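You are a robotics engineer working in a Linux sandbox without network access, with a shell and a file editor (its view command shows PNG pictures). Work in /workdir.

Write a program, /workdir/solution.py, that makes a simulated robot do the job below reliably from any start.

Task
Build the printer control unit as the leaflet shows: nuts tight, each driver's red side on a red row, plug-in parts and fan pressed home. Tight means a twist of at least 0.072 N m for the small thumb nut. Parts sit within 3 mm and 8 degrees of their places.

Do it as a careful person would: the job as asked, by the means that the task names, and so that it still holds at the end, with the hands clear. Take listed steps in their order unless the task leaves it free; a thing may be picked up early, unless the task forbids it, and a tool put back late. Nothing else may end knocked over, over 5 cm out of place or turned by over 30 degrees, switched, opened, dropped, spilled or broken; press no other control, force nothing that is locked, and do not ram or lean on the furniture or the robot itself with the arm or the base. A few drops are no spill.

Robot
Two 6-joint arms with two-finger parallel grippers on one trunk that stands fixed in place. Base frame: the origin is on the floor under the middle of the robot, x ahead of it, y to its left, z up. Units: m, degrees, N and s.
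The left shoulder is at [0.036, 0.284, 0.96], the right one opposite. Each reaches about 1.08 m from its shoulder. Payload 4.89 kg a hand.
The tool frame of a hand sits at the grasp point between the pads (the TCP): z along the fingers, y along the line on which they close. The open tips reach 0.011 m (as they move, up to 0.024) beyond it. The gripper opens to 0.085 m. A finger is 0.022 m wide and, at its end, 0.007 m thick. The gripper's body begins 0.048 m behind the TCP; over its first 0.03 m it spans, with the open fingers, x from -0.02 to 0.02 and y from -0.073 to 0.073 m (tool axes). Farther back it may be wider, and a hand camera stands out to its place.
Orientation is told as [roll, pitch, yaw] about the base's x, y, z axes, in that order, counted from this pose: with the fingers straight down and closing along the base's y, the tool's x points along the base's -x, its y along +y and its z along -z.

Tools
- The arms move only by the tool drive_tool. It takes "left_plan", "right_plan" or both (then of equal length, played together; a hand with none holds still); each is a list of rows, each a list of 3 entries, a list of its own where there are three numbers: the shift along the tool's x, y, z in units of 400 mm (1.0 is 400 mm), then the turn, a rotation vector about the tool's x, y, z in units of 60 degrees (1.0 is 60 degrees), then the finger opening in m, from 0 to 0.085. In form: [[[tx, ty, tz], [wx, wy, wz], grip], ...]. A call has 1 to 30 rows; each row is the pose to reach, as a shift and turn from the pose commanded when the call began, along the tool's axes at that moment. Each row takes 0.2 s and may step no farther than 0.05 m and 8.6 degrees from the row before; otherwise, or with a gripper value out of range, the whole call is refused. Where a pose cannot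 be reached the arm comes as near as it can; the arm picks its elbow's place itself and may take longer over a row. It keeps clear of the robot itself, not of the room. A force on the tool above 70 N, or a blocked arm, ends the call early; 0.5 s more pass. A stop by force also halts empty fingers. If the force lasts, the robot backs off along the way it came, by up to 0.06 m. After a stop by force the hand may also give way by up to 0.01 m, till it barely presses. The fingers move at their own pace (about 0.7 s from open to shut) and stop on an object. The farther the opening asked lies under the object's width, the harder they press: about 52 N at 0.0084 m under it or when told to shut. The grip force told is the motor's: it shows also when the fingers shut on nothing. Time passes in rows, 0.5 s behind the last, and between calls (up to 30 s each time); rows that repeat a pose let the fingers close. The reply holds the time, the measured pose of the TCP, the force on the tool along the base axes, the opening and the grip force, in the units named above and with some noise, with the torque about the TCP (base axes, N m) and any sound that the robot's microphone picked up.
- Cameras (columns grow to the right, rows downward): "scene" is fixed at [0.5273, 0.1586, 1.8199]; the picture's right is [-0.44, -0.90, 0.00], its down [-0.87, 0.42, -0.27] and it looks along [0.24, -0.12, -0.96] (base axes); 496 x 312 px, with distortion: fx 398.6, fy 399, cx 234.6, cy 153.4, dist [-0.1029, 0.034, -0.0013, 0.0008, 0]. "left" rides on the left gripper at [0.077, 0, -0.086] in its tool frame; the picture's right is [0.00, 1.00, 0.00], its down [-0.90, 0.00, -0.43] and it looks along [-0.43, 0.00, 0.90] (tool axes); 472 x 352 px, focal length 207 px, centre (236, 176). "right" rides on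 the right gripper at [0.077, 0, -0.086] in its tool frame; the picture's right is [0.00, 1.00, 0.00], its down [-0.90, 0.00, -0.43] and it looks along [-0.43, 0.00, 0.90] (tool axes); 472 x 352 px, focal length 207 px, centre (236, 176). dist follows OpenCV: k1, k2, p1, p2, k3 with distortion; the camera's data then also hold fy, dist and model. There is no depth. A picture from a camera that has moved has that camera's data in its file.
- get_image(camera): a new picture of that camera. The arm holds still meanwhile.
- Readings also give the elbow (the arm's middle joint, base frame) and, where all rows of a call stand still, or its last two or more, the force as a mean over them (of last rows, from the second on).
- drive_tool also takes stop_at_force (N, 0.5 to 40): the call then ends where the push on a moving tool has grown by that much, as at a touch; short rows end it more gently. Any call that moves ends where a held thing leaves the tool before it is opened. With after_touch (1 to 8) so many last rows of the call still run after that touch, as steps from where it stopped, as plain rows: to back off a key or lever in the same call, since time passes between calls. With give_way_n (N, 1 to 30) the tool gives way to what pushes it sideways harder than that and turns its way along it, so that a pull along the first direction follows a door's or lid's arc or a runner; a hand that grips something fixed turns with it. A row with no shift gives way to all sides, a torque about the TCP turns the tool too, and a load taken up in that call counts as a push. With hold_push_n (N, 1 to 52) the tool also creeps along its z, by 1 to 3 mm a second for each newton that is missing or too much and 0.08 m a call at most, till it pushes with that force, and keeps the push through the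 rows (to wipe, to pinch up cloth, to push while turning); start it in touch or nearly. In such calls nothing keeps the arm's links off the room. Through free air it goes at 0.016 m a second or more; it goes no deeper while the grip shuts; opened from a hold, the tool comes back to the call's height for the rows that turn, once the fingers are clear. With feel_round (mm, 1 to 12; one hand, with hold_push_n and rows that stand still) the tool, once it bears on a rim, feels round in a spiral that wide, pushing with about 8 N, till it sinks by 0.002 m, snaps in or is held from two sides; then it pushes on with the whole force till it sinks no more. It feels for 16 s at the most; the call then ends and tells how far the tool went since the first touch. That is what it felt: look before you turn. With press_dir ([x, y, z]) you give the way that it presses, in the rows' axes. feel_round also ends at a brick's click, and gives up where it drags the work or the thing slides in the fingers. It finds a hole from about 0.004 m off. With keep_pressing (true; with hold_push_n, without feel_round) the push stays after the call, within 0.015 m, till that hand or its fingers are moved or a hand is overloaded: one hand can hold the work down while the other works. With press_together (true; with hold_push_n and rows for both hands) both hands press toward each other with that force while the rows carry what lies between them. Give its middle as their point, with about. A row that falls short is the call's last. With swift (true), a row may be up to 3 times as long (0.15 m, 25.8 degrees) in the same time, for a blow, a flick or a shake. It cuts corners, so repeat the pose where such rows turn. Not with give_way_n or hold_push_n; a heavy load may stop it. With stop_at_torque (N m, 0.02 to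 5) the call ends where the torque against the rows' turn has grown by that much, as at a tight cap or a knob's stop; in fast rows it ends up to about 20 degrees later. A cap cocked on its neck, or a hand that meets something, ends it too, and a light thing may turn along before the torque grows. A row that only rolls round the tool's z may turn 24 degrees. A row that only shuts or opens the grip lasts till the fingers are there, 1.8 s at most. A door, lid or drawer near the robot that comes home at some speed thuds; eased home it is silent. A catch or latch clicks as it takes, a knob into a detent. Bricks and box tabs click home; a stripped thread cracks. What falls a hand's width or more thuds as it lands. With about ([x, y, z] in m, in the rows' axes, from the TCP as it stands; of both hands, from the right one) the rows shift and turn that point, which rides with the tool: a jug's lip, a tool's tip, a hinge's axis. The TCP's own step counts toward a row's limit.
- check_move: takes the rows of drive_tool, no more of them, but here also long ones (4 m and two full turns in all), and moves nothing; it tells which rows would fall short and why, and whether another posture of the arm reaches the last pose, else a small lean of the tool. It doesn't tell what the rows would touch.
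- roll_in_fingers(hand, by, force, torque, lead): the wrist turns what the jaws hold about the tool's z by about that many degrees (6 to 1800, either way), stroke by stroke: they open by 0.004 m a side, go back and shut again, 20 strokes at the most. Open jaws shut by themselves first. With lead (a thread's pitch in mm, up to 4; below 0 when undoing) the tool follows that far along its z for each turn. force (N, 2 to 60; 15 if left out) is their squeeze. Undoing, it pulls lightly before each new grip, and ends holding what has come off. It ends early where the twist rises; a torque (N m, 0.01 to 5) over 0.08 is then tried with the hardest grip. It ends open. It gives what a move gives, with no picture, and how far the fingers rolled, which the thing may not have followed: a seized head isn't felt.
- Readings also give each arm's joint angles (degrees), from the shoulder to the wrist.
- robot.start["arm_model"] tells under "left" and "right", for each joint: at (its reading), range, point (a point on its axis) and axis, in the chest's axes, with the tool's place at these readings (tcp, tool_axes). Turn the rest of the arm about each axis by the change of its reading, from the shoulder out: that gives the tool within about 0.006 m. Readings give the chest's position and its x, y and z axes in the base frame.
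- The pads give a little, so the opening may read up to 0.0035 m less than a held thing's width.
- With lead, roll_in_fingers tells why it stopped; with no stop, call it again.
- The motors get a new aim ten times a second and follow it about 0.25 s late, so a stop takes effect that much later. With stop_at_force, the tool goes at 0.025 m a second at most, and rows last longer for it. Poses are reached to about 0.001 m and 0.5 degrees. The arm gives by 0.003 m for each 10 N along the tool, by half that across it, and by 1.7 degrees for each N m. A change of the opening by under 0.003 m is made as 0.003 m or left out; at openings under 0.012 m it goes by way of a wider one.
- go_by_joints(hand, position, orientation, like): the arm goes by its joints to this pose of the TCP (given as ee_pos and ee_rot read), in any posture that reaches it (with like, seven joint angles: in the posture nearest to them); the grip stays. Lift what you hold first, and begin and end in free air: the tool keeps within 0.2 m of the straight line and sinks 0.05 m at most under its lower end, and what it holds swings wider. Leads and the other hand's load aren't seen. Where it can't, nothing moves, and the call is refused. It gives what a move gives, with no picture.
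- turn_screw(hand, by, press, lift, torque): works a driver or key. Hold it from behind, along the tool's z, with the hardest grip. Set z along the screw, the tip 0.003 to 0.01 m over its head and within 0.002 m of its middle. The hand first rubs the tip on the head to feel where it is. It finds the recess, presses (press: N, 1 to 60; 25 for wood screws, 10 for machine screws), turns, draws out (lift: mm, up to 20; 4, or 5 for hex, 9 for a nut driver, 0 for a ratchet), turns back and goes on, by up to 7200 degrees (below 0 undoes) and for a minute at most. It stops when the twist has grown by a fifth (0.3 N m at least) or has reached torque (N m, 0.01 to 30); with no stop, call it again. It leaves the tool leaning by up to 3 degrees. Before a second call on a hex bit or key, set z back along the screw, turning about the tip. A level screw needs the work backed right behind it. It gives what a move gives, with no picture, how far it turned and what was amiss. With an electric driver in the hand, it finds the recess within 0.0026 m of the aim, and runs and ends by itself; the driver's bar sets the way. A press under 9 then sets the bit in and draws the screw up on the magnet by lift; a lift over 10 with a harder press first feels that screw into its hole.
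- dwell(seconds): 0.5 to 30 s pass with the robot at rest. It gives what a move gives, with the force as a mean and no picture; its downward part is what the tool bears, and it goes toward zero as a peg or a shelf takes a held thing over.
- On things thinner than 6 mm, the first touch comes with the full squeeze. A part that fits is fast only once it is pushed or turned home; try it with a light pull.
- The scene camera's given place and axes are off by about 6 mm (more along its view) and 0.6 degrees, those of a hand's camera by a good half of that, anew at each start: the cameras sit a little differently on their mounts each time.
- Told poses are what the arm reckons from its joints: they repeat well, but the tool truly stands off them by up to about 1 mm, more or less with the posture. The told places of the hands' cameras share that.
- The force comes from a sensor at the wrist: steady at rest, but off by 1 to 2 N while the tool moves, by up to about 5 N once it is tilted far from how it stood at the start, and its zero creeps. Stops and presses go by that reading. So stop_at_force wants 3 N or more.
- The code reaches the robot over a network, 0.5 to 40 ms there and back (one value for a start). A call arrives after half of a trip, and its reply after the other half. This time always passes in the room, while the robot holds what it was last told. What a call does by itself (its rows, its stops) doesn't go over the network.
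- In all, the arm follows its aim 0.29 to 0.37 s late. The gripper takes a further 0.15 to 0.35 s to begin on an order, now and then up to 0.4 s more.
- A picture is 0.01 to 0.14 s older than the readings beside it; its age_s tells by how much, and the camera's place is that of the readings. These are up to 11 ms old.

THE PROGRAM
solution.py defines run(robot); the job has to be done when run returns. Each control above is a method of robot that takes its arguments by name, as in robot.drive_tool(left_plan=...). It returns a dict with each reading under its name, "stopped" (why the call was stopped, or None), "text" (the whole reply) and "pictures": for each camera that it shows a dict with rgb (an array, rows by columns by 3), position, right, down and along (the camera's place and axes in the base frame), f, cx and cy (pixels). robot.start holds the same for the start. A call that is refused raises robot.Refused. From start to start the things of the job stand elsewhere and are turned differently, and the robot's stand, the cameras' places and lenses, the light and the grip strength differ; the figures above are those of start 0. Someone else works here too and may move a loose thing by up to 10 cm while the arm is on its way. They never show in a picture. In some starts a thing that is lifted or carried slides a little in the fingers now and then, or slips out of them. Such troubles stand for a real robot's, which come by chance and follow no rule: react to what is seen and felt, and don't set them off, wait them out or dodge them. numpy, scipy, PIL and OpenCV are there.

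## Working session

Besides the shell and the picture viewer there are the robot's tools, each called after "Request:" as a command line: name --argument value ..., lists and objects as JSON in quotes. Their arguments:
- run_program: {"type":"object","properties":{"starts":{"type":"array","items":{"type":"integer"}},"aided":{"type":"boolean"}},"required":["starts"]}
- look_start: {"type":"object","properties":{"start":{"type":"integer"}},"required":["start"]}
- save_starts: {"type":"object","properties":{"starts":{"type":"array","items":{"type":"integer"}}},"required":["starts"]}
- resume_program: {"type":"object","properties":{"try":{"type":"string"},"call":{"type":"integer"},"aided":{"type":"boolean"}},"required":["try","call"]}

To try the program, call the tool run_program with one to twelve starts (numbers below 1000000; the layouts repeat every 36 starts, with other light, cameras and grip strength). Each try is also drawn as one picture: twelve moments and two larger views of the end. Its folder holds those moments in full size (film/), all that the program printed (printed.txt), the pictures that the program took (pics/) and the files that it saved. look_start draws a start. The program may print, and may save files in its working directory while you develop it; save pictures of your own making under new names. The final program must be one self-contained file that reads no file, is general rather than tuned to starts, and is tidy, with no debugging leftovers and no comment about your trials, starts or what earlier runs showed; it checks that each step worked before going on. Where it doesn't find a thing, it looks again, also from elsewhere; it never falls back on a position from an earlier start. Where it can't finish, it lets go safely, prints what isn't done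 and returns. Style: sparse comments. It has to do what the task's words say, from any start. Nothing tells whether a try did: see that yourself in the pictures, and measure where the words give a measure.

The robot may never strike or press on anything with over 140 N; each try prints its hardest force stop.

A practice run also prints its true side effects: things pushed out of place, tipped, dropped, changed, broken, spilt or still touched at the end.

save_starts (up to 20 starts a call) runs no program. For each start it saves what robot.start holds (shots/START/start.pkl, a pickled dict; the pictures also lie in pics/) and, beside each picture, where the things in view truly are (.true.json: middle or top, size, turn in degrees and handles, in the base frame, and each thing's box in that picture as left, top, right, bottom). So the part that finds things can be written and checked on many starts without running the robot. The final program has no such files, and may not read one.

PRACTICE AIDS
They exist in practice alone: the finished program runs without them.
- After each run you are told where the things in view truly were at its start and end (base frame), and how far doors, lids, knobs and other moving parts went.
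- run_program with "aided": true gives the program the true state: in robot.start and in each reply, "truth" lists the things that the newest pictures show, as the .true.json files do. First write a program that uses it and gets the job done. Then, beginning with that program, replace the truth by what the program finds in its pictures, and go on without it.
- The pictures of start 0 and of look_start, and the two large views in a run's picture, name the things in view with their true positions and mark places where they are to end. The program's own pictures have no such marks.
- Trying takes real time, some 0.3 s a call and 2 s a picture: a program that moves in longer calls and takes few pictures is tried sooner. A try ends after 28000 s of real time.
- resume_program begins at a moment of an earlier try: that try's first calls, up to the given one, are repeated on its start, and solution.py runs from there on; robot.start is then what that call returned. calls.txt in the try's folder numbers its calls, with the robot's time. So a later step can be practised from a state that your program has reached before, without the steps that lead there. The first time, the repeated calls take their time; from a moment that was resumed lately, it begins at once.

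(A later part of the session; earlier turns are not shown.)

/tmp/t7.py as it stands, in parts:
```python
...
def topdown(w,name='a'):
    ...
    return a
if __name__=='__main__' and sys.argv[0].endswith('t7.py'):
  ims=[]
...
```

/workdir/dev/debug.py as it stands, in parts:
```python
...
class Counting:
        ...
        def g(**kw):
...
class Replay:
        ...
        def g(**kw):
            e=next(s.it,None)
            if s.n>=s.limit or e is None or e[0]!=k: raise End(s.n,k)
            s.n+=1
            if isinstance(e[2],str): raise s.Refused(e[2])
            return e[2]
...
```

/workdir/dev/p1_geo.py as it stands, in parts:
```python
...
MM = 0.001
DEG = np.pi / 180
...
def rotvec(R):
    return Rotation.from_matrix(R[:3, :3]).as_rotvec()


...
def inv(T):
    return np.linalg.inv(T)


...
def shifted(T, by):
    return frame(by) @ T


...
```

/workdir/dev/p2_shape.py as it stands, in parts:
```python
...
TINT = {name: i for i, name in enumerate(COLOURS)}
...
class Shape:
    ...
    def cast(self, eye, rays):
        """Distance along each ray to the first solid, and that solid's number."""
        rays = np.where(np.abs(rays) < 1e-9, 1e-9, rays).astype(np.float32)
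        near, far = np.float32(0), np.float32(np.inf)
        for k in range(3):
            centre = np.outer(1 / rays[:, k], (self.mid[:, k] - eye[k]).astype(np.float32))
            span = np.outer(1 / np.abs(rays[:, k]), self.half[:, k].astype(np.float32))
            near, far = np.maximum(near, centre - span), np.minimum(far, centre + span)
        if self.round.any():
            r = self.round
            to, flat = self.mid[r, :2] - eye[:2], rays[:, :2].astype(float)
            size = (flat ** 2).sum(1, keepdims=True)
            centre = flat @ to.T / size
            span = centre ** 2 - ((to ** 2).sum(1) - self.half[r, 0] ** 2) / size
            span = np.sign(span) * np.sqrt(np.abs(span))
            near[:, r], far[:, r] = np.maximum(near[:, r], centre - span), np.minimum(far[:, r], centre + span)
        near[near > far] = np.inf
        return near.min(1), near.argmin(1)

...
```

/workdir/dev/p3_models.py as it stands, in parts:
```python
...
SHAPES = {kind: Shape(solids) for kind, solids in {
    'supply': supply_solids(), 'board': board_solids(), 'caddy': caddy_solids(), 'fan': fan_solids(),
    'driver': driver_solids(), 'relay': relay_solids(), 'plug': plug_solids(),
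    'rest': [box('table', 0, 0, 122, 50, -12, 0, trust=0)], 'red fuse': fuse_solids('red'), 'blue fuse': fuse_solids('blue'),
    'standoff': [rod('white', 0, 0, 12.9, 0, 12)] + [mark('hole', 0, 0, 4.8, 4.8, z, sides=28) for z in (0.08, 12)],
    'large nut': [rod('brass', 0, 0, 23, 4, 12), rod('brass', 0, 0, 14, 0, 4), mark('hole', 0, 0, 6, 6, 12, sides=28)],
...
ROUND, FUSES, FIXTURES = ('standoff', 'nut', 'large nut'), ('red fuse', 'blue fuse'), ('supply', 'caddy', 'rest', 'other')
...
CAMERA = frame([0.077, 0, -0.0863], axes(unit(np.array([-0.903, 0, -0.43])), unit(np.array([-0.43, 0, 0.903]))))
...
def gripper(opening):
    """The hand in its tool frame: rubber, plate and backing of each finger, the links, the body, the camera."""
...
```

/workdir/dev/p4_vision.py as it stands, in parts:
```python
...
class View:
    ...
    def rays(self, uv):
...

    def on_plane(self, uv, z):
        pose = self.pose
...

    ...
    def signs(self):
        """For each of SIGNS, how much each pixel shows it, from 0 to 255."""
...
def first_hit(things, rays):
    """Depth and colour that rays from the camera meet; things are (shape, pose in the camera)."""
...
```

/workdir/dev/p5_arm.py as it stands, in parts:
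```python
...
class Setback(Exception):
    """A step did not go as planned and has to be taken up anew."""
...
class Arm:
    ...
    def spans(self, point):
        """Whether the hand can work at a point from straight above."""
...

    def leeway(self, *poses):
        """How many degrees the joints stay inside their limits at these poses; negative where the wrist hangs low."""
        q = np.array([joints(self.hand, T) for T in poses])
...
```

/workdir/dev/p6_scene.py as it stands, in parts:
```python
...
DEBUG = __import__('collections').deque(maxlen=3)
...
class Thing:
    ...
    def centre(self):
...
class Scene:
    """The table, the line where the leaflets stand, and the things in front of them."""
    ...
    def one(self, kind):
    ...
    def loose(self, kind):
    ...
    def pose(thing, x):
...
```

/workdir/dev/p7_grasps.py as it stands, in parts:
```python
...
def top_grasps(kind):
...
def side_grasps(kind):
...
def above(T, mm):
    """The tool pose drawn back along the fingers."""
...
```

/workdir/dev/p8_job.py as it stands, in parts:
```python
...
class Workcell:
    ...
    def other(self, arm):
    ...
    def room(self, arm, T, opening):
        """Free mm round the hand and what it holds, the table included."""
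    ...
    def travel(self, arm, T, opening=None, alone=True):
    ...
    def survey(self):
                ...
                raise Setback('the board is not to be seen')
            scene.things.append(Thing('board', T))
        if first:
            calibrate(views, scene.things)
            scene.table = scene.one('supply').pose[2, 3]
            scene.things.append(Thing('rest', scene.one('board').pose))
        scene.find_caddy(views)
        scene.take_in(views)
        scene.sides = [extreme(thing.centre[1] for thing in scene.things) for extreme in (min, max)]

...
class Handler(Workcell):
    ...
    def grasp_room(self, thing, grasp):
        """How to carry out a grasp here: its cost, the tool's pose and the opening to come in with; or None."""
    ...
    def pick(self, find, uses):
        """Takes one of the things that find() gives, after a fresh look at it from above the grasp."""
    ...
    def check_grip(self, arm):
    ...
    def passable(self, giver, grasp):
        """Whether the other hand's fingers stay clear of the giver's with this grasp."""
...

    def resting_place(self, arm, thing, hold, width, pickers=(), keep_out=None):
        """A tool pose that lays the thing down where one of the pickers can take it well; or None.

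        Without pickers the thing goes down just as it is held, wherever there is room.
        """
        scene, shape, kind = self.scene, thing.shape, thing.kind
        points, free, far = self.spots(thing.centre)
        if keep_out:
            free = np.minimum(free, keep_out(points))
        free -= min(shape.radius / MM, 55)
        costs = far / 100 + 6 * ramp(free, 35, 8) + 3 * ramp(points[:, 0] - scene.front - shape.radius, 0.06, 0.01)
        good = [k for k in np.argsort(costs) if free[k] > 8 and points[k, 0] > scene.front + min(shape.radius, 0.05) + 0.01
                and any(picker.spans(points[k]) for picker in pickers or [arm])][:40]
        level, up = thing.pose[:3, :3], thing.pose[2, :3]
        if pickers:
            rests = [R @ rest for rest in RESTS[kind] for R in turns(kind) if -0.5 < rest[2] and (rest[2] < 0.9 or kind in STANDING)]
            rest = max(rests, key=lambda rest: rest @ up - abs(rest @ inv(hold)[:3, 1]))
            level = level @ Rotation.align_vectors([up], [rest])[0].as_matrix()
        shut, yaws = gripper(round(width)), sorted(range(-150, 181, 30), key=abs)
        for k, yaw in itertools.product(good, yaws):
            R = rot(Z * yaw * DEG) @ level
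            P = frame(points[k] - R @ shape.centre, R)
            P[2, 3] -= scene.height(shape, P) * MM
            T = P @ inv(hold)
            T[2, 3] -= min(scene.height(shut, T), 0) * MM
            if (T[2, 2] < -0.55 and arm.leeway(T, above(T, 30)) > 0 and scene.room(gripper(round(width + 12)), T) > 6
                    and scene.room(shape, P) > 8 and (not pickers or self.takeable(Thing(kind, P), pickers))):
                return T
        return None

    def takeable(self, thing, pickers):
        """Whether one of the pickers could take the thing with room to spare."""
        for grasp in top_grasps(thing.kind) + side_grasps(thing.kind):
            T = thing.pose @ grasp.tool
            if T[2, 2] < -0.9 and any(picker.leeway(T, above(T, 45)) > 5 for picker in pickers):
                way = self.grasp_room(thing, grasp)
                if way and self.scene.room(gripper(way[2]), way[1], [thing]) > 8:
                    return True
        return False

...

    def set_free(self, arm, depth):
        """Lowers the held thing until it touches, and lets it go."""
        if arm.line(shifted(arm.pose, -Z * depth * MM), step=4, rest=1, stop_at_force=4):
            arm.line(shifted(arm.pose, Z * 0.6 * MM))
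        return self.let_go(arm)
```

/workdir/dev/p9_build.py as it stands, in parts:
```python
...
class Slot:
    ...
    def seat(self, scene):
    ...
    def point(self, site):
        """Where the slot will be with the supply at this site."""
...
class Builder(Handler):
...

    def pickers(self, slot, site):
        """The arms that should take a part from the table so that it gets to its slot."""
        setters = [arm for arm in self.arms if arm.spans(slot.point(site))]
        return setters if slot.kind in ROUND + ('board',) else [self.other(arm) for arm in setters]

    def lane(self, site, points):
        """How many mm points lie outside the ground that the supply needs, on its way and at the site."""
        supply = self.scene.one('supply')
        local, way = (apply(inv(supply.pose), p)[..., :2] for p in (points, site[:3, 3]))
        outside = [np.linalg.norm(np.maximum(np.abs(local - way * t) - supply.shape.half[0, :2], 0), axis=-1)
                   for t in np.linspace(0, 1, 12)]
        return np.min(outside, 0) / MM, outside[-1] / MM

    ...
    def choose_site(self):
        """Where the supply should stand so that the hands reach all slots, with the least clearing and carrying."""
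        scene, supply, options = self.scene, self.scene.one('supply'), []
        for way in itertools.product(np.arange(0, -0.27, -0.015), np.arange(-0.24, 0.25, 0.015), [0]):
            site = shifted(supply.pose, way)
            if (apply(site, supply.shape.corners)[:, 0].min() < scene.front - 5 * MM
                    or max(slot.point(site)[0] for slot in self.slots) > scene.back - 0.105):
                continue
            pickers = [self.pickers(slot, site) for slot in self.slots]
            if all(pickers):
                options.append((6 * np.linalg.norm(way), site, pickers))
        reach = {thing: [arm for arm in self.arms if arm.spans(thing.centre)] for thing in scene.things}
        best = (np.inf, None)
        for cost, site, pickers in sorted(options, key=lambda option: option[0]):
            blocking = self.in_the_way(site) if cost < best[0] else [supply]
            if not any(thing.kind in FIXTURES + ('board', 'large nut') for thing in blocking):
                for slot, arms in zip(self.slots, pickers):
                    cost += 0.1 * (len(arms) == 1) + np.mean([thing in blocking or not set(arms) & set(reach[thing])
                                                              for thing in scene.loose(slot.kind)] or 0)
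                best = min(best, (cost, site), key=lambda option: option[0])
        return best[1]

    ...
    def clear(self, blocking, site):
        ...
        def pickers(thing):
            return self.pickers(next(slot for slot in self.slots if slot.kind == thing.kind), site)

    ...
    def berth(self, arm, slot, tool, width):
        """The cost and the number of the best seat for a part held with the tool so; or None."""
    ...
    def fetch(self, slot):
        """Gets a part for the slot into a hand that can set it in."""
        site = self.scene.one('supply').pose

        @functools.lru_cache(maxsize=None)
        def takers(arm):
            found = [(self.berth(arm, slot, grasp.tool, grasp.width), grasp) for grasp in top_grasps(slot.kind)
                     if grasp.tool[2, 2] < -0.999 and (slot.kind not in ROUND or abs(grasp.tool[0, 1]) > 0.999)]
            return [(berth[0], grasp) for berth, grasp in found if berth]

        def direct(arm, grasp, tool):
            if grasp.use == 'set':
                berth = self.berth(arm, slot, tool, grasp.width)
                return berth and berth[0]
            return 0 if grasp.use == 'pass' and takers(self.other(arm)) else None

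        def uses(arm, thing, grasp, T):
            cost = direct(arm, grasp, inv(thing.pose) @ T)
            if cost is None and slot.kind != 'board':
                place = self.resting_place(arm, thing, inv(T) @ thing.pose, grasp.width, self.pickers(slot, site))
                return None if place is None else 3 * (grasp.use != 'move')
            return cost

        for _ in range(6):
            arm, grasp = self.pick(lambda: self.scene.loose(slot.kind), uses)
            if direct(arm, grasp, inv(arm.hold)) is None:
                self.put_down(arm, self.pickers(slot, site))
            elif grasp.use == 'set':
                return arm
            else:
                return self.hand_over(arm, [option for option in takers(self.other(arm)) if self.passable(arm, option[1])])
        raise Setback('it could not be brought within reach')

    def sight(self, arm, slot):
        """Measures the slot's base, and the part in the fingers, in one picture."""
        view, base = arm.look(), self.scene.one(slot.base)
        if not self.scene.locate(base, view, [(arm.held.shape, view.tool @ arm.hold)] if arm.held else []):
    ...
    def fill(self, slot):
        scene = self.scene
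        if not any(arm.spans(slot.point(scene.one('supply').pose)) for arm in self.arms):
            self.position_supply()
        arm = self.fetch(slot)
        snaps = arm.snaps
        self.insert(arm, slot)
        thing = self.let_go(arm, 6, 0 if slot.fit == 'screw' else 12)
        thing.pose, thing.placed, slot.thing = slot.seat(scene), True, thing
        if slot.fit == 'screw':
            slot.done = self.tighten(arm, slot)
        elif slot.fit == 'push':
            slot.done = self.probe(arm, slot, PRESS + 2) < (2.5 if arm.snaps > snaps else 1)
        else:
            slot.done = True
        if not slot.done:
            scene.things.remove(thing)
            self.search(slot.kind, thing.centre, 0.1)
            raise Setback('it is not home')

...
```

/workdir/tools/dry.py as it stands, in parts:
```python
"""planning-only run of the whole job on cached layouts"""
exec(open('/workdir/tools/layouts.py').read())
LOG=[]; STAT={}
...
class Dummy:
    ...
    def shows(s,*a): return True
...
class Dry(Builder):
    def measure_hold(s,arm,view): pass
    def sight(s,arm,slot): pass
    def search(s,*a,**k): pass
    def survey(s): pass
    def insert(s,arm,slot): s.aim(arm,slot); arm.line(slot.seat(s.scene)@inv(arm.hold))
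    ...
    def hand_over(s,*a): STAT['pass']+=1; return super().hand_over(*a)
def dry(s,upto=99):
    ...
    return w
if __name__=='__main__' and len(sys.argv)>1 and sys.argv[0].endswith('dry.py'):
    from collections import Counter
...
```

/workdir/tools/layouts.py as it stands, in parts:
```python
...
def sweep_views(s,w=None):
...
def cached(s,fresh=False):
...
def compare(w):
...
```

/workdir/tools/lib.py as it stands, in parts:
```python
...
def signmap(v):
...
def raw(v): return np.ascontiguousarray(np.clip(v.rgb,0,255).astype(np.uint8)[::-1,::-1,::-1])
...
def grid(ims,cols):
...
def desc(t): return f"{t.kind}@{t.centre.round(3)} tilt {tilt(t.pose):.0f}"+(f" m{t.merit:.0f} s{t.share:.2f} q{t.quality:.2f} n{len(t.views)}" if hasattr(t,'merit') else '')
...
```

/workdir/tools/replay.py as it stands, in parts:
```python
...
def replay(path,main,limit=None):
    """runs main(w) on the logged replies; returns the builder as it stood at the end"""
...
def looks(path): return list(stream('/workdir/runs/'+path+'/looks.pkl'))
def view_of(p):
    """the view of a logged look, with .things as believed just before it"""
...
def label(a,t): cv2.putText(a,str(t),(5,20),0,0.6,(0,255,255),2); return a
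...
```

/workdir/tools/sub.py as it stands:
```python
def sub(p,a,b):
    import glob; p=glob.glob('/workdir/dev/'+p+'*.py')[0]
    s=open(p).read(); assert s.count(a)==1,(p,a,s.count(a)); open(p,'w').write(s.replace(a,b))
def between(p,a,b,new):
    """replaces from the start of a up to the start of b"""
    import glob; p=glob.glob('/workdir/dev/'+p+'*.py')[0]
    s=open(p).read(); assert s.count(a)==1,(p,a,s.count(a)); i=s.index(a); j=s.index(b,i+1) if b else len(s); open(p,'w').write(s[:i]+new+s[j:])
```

View /workdir/v/a.png

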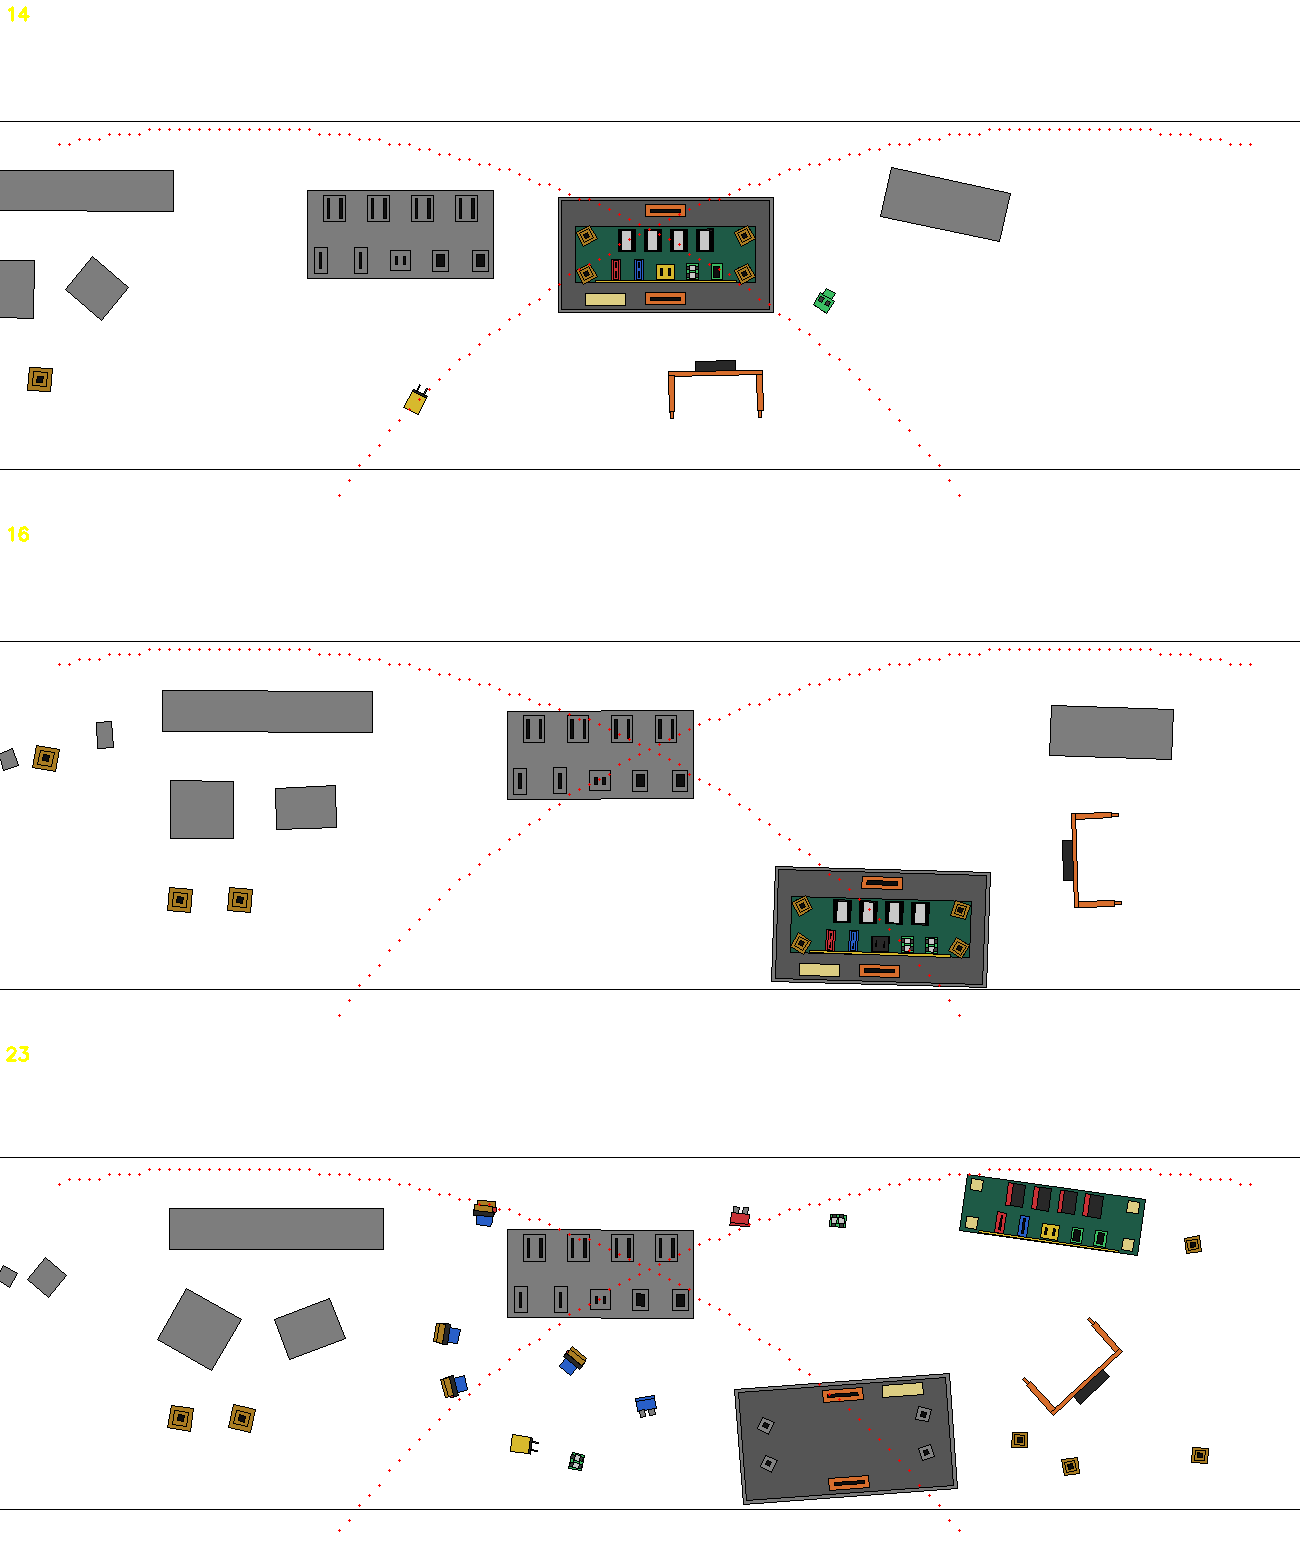

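```bash
cd /workdir; cat > /tmp/t8.py <<'E'
exec(open('/workdir/tools/dry.py').read().replace("__name__=='__main__'","False"))
for s,i in ((14,16),(16,18)):
    w=dry(s,i); slot=w.slots[i]; site=w.scene.one('supply').pose
    print(s,slot.kind,slot.point(site),'pickers',[a.hand for a in w.pickers(slot,site)])
    for arm in w.arms:
        print(arm.hand,[(round(g.width),w.berth(arm,slot,g.tool,g.width),round(arm.leeway(slot.seat(w.scene)@g.tool,shifted(slot.seat(w.scene)@g.tool,Z*.04)))) for g in top_grasps(slot.kind)])
    ob=w.best_grasp
    def bg(things,uses):
        r=ob(things,uses); print('   ',r and (r[0].hand,r[2].use,round(r[2].width),r[1].centre.round(3))); return r
    w.best_grasp=bg
    try: w.fill(slot)
    except Setback as e: print(e)
E
python3 /tmp/t8.py 2>&1 | cut -c1-250 | uniq; cut -c1-250 /tmp/d2.txt
```

```text
14 plug [ 0.8283 -0.0667  0.7879] pickers ['right', 'left']
left [(16, None, 0), (16, None, 0), (12, None, 0), (12, None, 0)]
right [(16, (1.0491423254853398, 1), 34), (16, (1.0491423254853398, 0), 34), (12, (0.6817102655677468, 1), 7), (12, (0.6817102655677468, 0), 34)]
    ('right', 'move', 16, array([ 0.793, -0.179,  0.736]))
    ('right', 'move', 16, array([ 0.8  , -0.176,  0.736]))
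it could not be brought within reach
16 fan [ 0.693  -0.2309  0.7754] pickers ['right', 'left']
left [(40, None, -3), (40, None, -3), (44, None, -1), (44, None, -1)]
right [(40, (0.6422545695495614, 1), 66), (40, (0.6422545695495614, 0), 66), (44, (0.03363831607121606, 1), -2), (44, (0.03363831607121606, 0), 66)]
    ('right', 'move', 6, array([ 0.706, -0.439,  0.753]))
    ('right', 'move', 6, array([ 0.76 , -0.442,  0.753]))
it could not be brought within reach
24 ok   pass 10 down ['nut', 'nut', 'driver', 'relay'] 61s
25 ok   pass 10 down ['nut', 'driver', 'nut', 'blue fuse'] 45s
26 ok   pass 10 down ['plug', 'relay'] 33s
27 ok   pass 10 down ['nut', 'standoff', 'relay', 'driver', 'blue fuse', 'plug'] 42s
28 ok   pass 10 down ['nut', 'red fuse', 'blue fuse', 'plug'] 44s
29 FAILED {'fan: it could not be brought within reach@fetch': 2} ['fan', 'fan', 'fan', 'fan', 'fan', 'fan']
30 ok  {'path room -7 None': 1} pass 10 down ['standoff', 'nut', 'nut', 'driver', 'blue fuse'] 48s
31 ok   pass 10 down ['fan', 'driver'] 23s

28 ok   pass 10 down ['nut', 'red fuse', 'blue fuse', 'plug'] 50s
29 FAILED [('driver', 'there is no way to take hold of it'), ('fan', 'it could not be brought within reach')] {'driver: there is no way to take hold of it@pick': 6, 'fan: it could not be brought within reach@fetch': 6} pass 8 down ['nut', 'red fuse',
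30 FAILED [('nut', 'there is no way to take hold of it')] {'nut: there is no way to take hold of it@pick': 6, 'path room -7 None': 1} pass 10 down ['standoff', 'nut', 'driver', 'blue fuse', 'relay'] 78s
31 ok   pass 10 down ['fan', 'driver'] 43s
```

```bash
cd /workdir; pkill -f tools/dry.py; cat > /tmp/e.py <<'E'
import sys; sys.path.insert(0,'tools')
from sub import *
sub('p8',"def resting_place(self, arm, thing, hold, width, pickers=(), keep_out=None):","def resting_place(self, arm, thing, hold, width, pickers=(), keep_out=None, use=None):")
sub('p8',"self.takeable(Thing(kind, P), pickers))):","self.takeable(Thing(kind, P), pickers, use))):")
between('p8',"    def takeable(","    def set_free(",'''    def takeable(self, thing, pickers, use):
        """Whether one of the pickers could take the thing with room to spare, by a grasp that use gives a cost for."""
        for grasp, picker in itertools.product(top_grasps(thing.kind) + side_grasps(thing.kind), pickers):
            T = thing.pose @ grasp.tool
            if T[2, 2] < -0.9 and picker.leeway(T, above(T, 45)) > 5 and (not use or use(picker, grasp, grasp.tool) is not None):
                way = self.grasp_room(thing, grasp)
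                if way and self.scene.room(gripper(way[2]), way[1], [thing]) > 8:
                    return True
        return False

    def put_down(self, arm, pickers, keep_out=None, use=None):
        arm.held.pose = arm.pose @ arm.hold
        for wanted in (pickers, ()):
            T = self.resting_place(arm, arm.held, arm.hold, arm.span, wanted, keep_out, use)
            if T is not None:
                self.travel(arm, shifted(T, Z * 15 * MM))
                self.check_grip(arm)
                return self.set_free(arm, 20)
        raise Setback('there is no place to put it down')

''')
between('p9',"    def pickers(self, slot, site):","    def lane(",'''    def setters(self, slot, site):
        """The arms that reach a slot with the supply at this site."""
        return [arm for arm in self.arms if arm.spans(slot.point(site) + Z * (SHAPES[slot.kind].corners[:, 2].max() + 0.03))]

    def pickers(self, kind, setters):
        """The arms that should take a part from the table so that one of the setters gets it."""
        return setters if kind in ROUND + ('board',) else [self.other(arm) for arm in setters]

''')
sub('p9',"pickers = [self.pickers(slot, site) for slot in self.slots]","pickers = [self.pickers(slot.kind, self.setters(slot, site)) for slot in self.slots]")
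sub('p9',"return self.pickers(next(slot for slot in self.slots if slot.kind == thing.kind), site)","return self.pickers(thing.kind, self.setters(next(slot for slot in self.slots if slot.kind == thing.kind), site))")
between('p9',"        site = self.scene.one('supply').pose\n\n        @functools","    def sight(",'''        @functools.lru_cache(maxsize=None)
        def takers(arm):
            found = [(self.berth(arm, slot, grasp.tool, grasp.width), grasp) for grasp in top_grasps(slot.kind)
                     if grasp.tool[2, 2] < -0.999 and (slot.kind not in ROUND or abs(grasp.tool[0, 1]) > 0.999)]
            return [(berth[0], grasp) for berth, grasp in found if berth]

        def direct(arm, grasp, tool):
            if grasp.use == 'set':
                berth = self.berth(arm, slot, tool, grasp.width)
                return berth and berth[0]
            return 0 if grasp.use == 'pass' and takers(self.other(arm)) else None

        def uses(arm, thing, grasp, T):
            cost = direct(arm, grasp, inv(thing.pose) @ T)
            if cost is None and self.resting_place(arm, thing, inv(T) @ thing.pose, grasp.width, pickers, use=direct) is not None:
                return 3 * (grasp.use != 'move')
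            return cost

        pickers = self.pickers(slot.kind, [arm for arm in self.arms if takers(arm)])
        if not pickers:
            raise Setback('neither hand can get at its place')
        for _ in range(6):
            arm, grasp = self.pick(lambda: self.scene.loose(slot.kind), uses)
            if direct(arm, grasp, inv(arm.hold)) is None:
                self.put_down(arm, pickers, use=direct)
            elif grasp.use == 'set':
                return arm
            else:
                return self.hand_over(arm, [option for option in takers(self.other(arm)) if self.passable(arm, option[1])])
        raise Setback('it could not be brought within reach')

''')
sub('p9',"if not any(arm.spans(slot.point(scene.one('supply').pose)) for arm in self.arms):","if not any(arm.spans(slot.point(scene.one('supply').pose)) for arm in self.arms):")
E
python3 /tmp/e.py; (timeout 2500 python3 tools/dry.py 29 30 33 34 35 0 1 2 3 4 5 6 7 8 9 10 11 12 > /tmp/d2.txt 2>&1 &); (timeout 2500 python3 tools/dry.py 14 16 23 13 15 17 18 19 20 21 22 24 25 26 27 28 31 > /tmp/d1.txt 2>&1 &) ; sleep 200; cut -c1-250 /tmp/d1.txt /tmp/d2.txt
```

```text
14 ok   pass 10 down ['nut', 'standoff', 'driver', 'driver', 'blue fuse'] 29s
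16 ok   pass 10 down ['nut', 'standoff', 'nut', 'plug', 'driver', 'driver', 'red fuse', 'fan'] 36s
23 ok   pass 10 down ['standoff', 'board', 'driver', 'red fuse', 'plug', 'plug'] 54s
13 ok   pass 10 down ['fan', 'nut', 'driver', 'blue fuse', 'plug', 'relay'] 30s
15 ok   pass 10 down ['standoff', 'driver', 'driver', 'driver'] 34s
29 ok   pass 10 down ['red fuse', 'driver', 'plug', 'fan'] 34s
30 ok  {'path room -7 None': 1} pass 10 down ['standoff', 'plug', 'nut', 'nut', 'driver', 'blue fuse'] 35s
33 ok   pass 10 down ['blue fuse', 'driver', 'driver', 'red fuse', 'plug'] 34s
34 ok   pass 10 down ['fan', 'red fuse', 'driver', 'blue fuse', 'plug'] 33s
35 ok   pass 10 down ['standoff', 'driver', 'driver', 'blue fuse'] 37s
```

```bash
cd /workdir; cat > /tmp/t9.py <<'E'
exec(open('/tmp/t7.py').read().replace("endswith('t7.py')","endswith('zz')"))
w=cached(32); print(compare(w)); print([(u['name'],u['centre']) for u in w.truth if 'nut' in u['name'] or 'fan' in u['name']])
a=topdown(w); _,views=sweep_views(32,w)
ims=[label(cv2.resize(raw(views[k]),(433,323)),k) for k in (0,11,10,6,7,8)]
cv2.imwrite('v/a.png',np.vstack([a[:,:1299],np.hstack(ims[:3]),np.hstack(ims[3:])]))
E
python3 /tmp/t9.py
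```

```text
['MISS nut[0.796, -0.337]', 'MISS nut[0.841, -0.208]', 'MISS nut[0.825, -0.245]', 'ghost plug[0.85 0.42 0.74]', 'ghost plug[0.74 0.16 0.74]', 'ghost relay[0.74 0.01 0.74]']
[('small thumb nut', [0.796, -0.337, 0.736]), ('small thumb nut', [0.795, 0.048, 0.736]), ('small thumb nut', [0.841, -0.208, 0.736]), ('small thumb nut', [0.825, -0.245, 0.736])]
```

View /workdir/v/a.png

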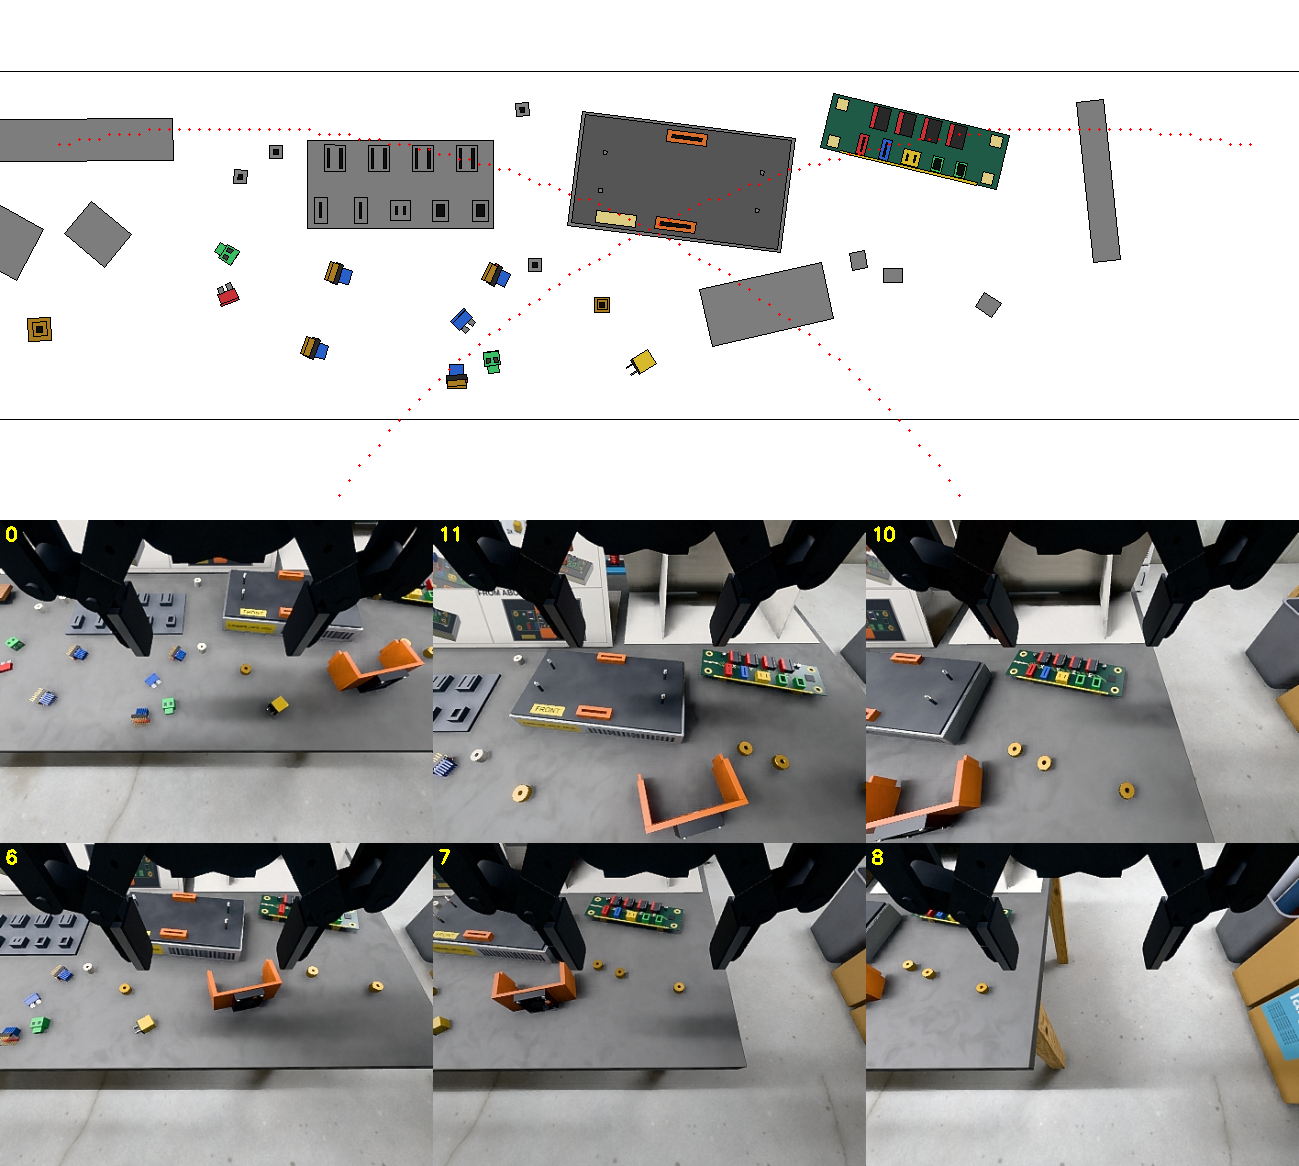

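```bash
cd /workdir; cat > /tmp/t10.py <<'E'
exec(open('/workdir/tools/layouts.py').read())
oi=Scene.identify
def ident(s,sign,view,blob,views,tries=3):
    t=oi(s,sign,view,blob,views,tries); d=DEBUG[-1]; p=view.on_plane(blob.mean(0),s.table)
    if p[1]<-0.03:
        hsv=cv2.cvtColor(view.rgb[blob[:,1],blob[:,0]][None].astype(np.float32),cv2.COLOR_RGB2HSV)[0]
        print(sign,views.index(view),len(blob),p.round(3),np.percentile(hsv[:,0],(10,50,90)).round(),t and t.kind,[desc(x) for x in d[2]],d[3])
    return t
Scene.identify=ident
w,views=sweep_views(32); w.sweep=lambda:views; w.survey()
grid([signmap(views[k]) for k in (11,6,7,10)],2)
E
python3 /tmp/t10.py | cut -c1-330
```

```text
orange 10 3911 [ 0.792 -0.113  0.73 ] [17. 25. 28.] other ['fan@[ 0.79  -0.129  0.752] tilt 90 m2497 s0.90 q0.00 n3', 'fan@[ 0.797 -0.128  0.752] tilt 90 m388 s0.12 q0.00 n3', 'fan@[ 0.792 -0.129  0.759] tilt 0 m402 s0.12 q0.00 n3'] 1.0
warm 8 952 [ 0.925 -0.449  0.73 ] [36. 38. 39.] other ['relay@[ 0.921 -0.45   0.744] tilt 180 m15 s0.06 q0.00 n3'] 0.25
warm 9 326 [ 0.797 -0.332  0.73 ] [35. 38. 43.] other ['nut@[ 0.795 -0.337  0.736] tilt 1 m191 s0.75 q0.00 n3', 'nut@[ 0.795 -0.338  0.738] tilt 90 m152 s0.77 q0.00 n3', 'nut@[ 0.796 -0.338  0.737] tilt 180 m124 s0.60 q0.00 n3'] 1.0
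warm 11 221 [ 0.826 -0.25   0.73 ] [38. 41. 42.] other ['nut@[ 0.824 -0.245  0.736] tilt 1 m188 s0.73 q0.00 n3', 'nut@[ 0.823 -0.246  0.738] tilt 91 m144 s0.71 q0.00 n3', 'nut@[ 0.825 -0.245  0.736] tilt 179 m136 s0.65 q0.00 n3'] 1.0
warm 10 191 [ 0.842 -0.205  0.73 ] [36. 40. 44.] other ['nut@[ 0.84  -0.208  0.736] tilt 0 m180 s0.70 q0.00 n3', 'nut@[ 0.84  -0.209  0.737] tilt 89 m145 s0.70 q0.00 n3', 'nut@[ 0.841 -0.208  0.736] tilt 180 m123 s0.58 q0.00 n3'] 1.0
bright 10 18 [ 0.765 -0.147  0.73 ] [  0. 240. 339.] None [] None
bright 6 29 [ 0.675 -0.361  0.73 ] [ 30.  60. 180.] None [] None
bright 10 27 [ 0.759 -0.112  0.73 ] [ 36. 220. 240.] None [] None
bright 10 23 [ 0.763 -0.131  0.73 ] [  0. 240. 310.] None [] None
```

View /workdir/v/a.png

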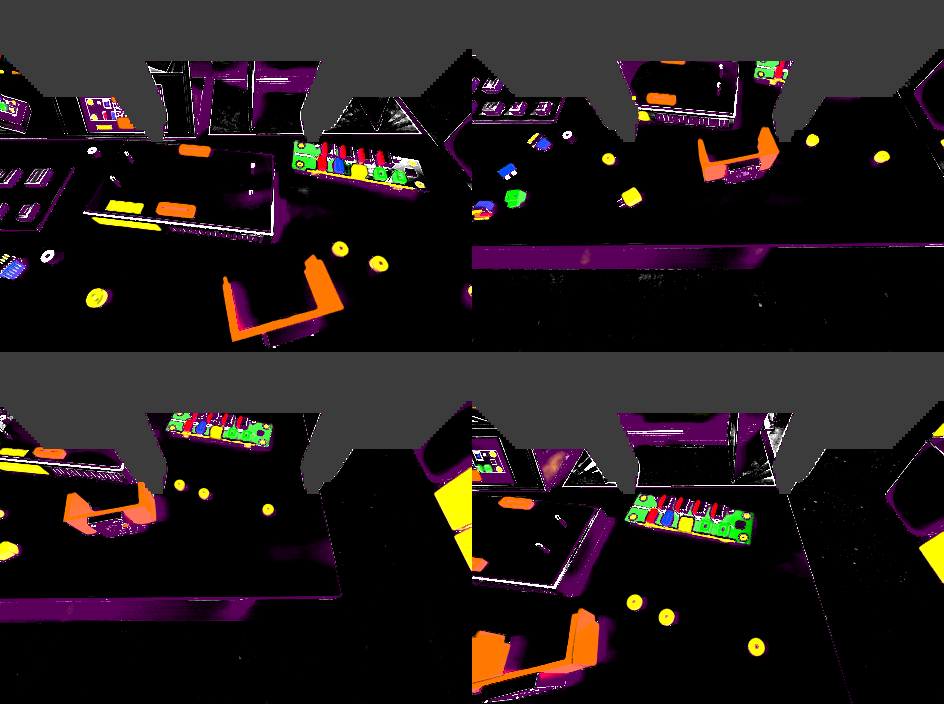

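```bash
cd /workdir; cat > /tmp/e.py <<'E'
import sys; sys.path.insert(0,'tools')
from sub import *
sub('p2',"near[near > far] = np.inf","near[(near > far) | (near <= 0)] = np.inf")
sub('p8',"extreme(thing.centre[1] for thing in scene.things) for extreme in (min, max)]","extreme(thing.centre[1] for thing in scene.things if thing.kind != 'other') for extreme in (min, max)]")
E
python3 /tmp/e.py; cat > /tmp/t11.py <<'E'
exec(open('/workdir/tools/layouts.py').read())
w=cached(32,True); print(compare(w))
A=[]
for s in range(36):
    w=cached(s)
    for a in w.arms:
        d=inv(CAMERA)@a.mount; A.append(np.concatenate([d[:3,3]/MM,rotvec(d)/DEG]))
A=np.array(A); print(A.mean(0).round(2),A.std(0).round(2),np.abs(A).max(0).round(1)); print(A[64:66].round(1))
E
python3 /tmp/t11.py; cut -c1-250 /tmp/d1.txt /tmp/d2.txt | grep -v " ok   pass"; cat /tmp/d1.txt /tmp/d2.txt | wc -l
```

```text
['ghost fan[ 0.79 -0.13  0.75]', 'ghost plug[0.85 0.42 0.74]', 'ghost plug[0.74 0.16 0.74]', 'ghost relay[0.74 0.01 0.74]']
[ 0.2   0.19  1.14  0.08 -0.02  0.  ] [2.34 1.76 3.78 0.22 0.2  0.24] [7.1 5.  9.2 0.7 0.5 0.6]
[[ 0.5  4.2 -1.2 -0.1  0.2  0.1]
 [-0.7 -2.1 -7.3  0.1 -0.   0.5]]
30 ok  {'path room -7 None': 1} pass 10 down ['standoff', 'plug', 'nut', 'nut', 'driver', 'blue fuse'] 35s
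13
```

```bash
cd /workdir; cat > /tmp/t12.py <<'E'
exec(open('/workdir/tools/replay.py').read())
def painted(view,things):
    uv=np.mgrid[0:view.size[1],0:view.size[0]][::-1].transpose(1,2,0)
    d,t=first_hit([(s,inv(view.pose)@T) for s,T in things],view.rays(uv.reshape(-1,2).astype(float)))
    return np.where(np.isfinite(d),t,-1).reshape(uv.shape[:2])
ims=[]
for r in ('017_start2','017_start3','017_start7','017_start11'):
    L=[p for p in looks(r) if any(k=='board' and pl for k,_,_,pl in p['things'])]
    n=0
    for p in L[::-1]:
        v=view_of(p); b=[t for t in v.things if t.kind=='board'][0]
        if not v.shows(b.centre) or np.linalg.norm(b.centre-v.pose[:3,3])>0.22: continue
        n+=1
        if n%6!=1: continue
        t=painted(v,[t.solid for t in v.things if t.placed]); hsv=cv2.cvtColor(cv2.GaussianBlur(v.rgb.astype(np.float32),(0,0),0.6),cv2.COLOR_RGB2HSV)
        o=[]
        for name in('pcb','green'):
            m=(cv2.erode((t==TINT[name]).astype(np.uint8),np.ones((3,3)))>0)&(v.signs[2]>127)
            if m.sum()>20: o+=[name,np.percentile(hsv[m][:,0],(3,50,97)).round(),np.percentile(hsv[m][:,2],(3,50,97)).round()]
        print(r,p['call'],*o)
        if n==1: ims.append(raw(v))
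grid(ims,2)
E
python3 /tmp/t12.py
```

```text
017_start2 219 pcb [137. 164. 173.] [ 26.  53. 109.] green [133. 139. 145.] [ 72.  93. 240.]
017_start2 188 pcb [130. 165. 172.] [ 24.  51. 114.] green [133. 137. 143.] [ 63. 115. 216.]
017_start3 653 pcb [137. 160. 173.] [ 59.  92. 207.] green [139. 143. 155.] [ 65. 169. 183.]
017_start3 363 pcb [134. 165. 169.] [28. 60. 83.] green [118. 136. 141.] [ 46.  92. 160.]
017_start3 258 pcb [136. 165. 171.] [ 40.  72. 103.] green [137. 140. 152.] [ 57.  87. 164.]
017_start7 512 pcb [118. 154. 164.] [ 68. 111. 147.] green [128. 131. 143.] [36. 46. 62.]
017_start7 407 pcb [136. 163. 169.] [ 42.  71. 144.] green [129. 137. 145.] [ 60.  71. 209.]
017_start7 390 pcb [122. 160. 167.] [ 49.  98. 162.] green [111. 123. 137.] [ 62.  67. 243.]
017_start7 289 pcb [131. 160. 167.] [ 26.  73. 118.] green [124. 135. 142.] [ 46.  76. 177.]
017_start11 447 pcb [134. 167. 172.] [ 29.  58. 124.] green [115. 137. 143.] [32. 71. 92.]
017_start11 375 pcb [128. 167. 171.] [ 32.  81. 108.] green [125. 138. 140.] [ 39.  79. 121.]
017_start11 241 pcb [135. 164. 172.] [25. 45. 83.] green [122. 137. 142.] [ 40.  76. 150.]
```

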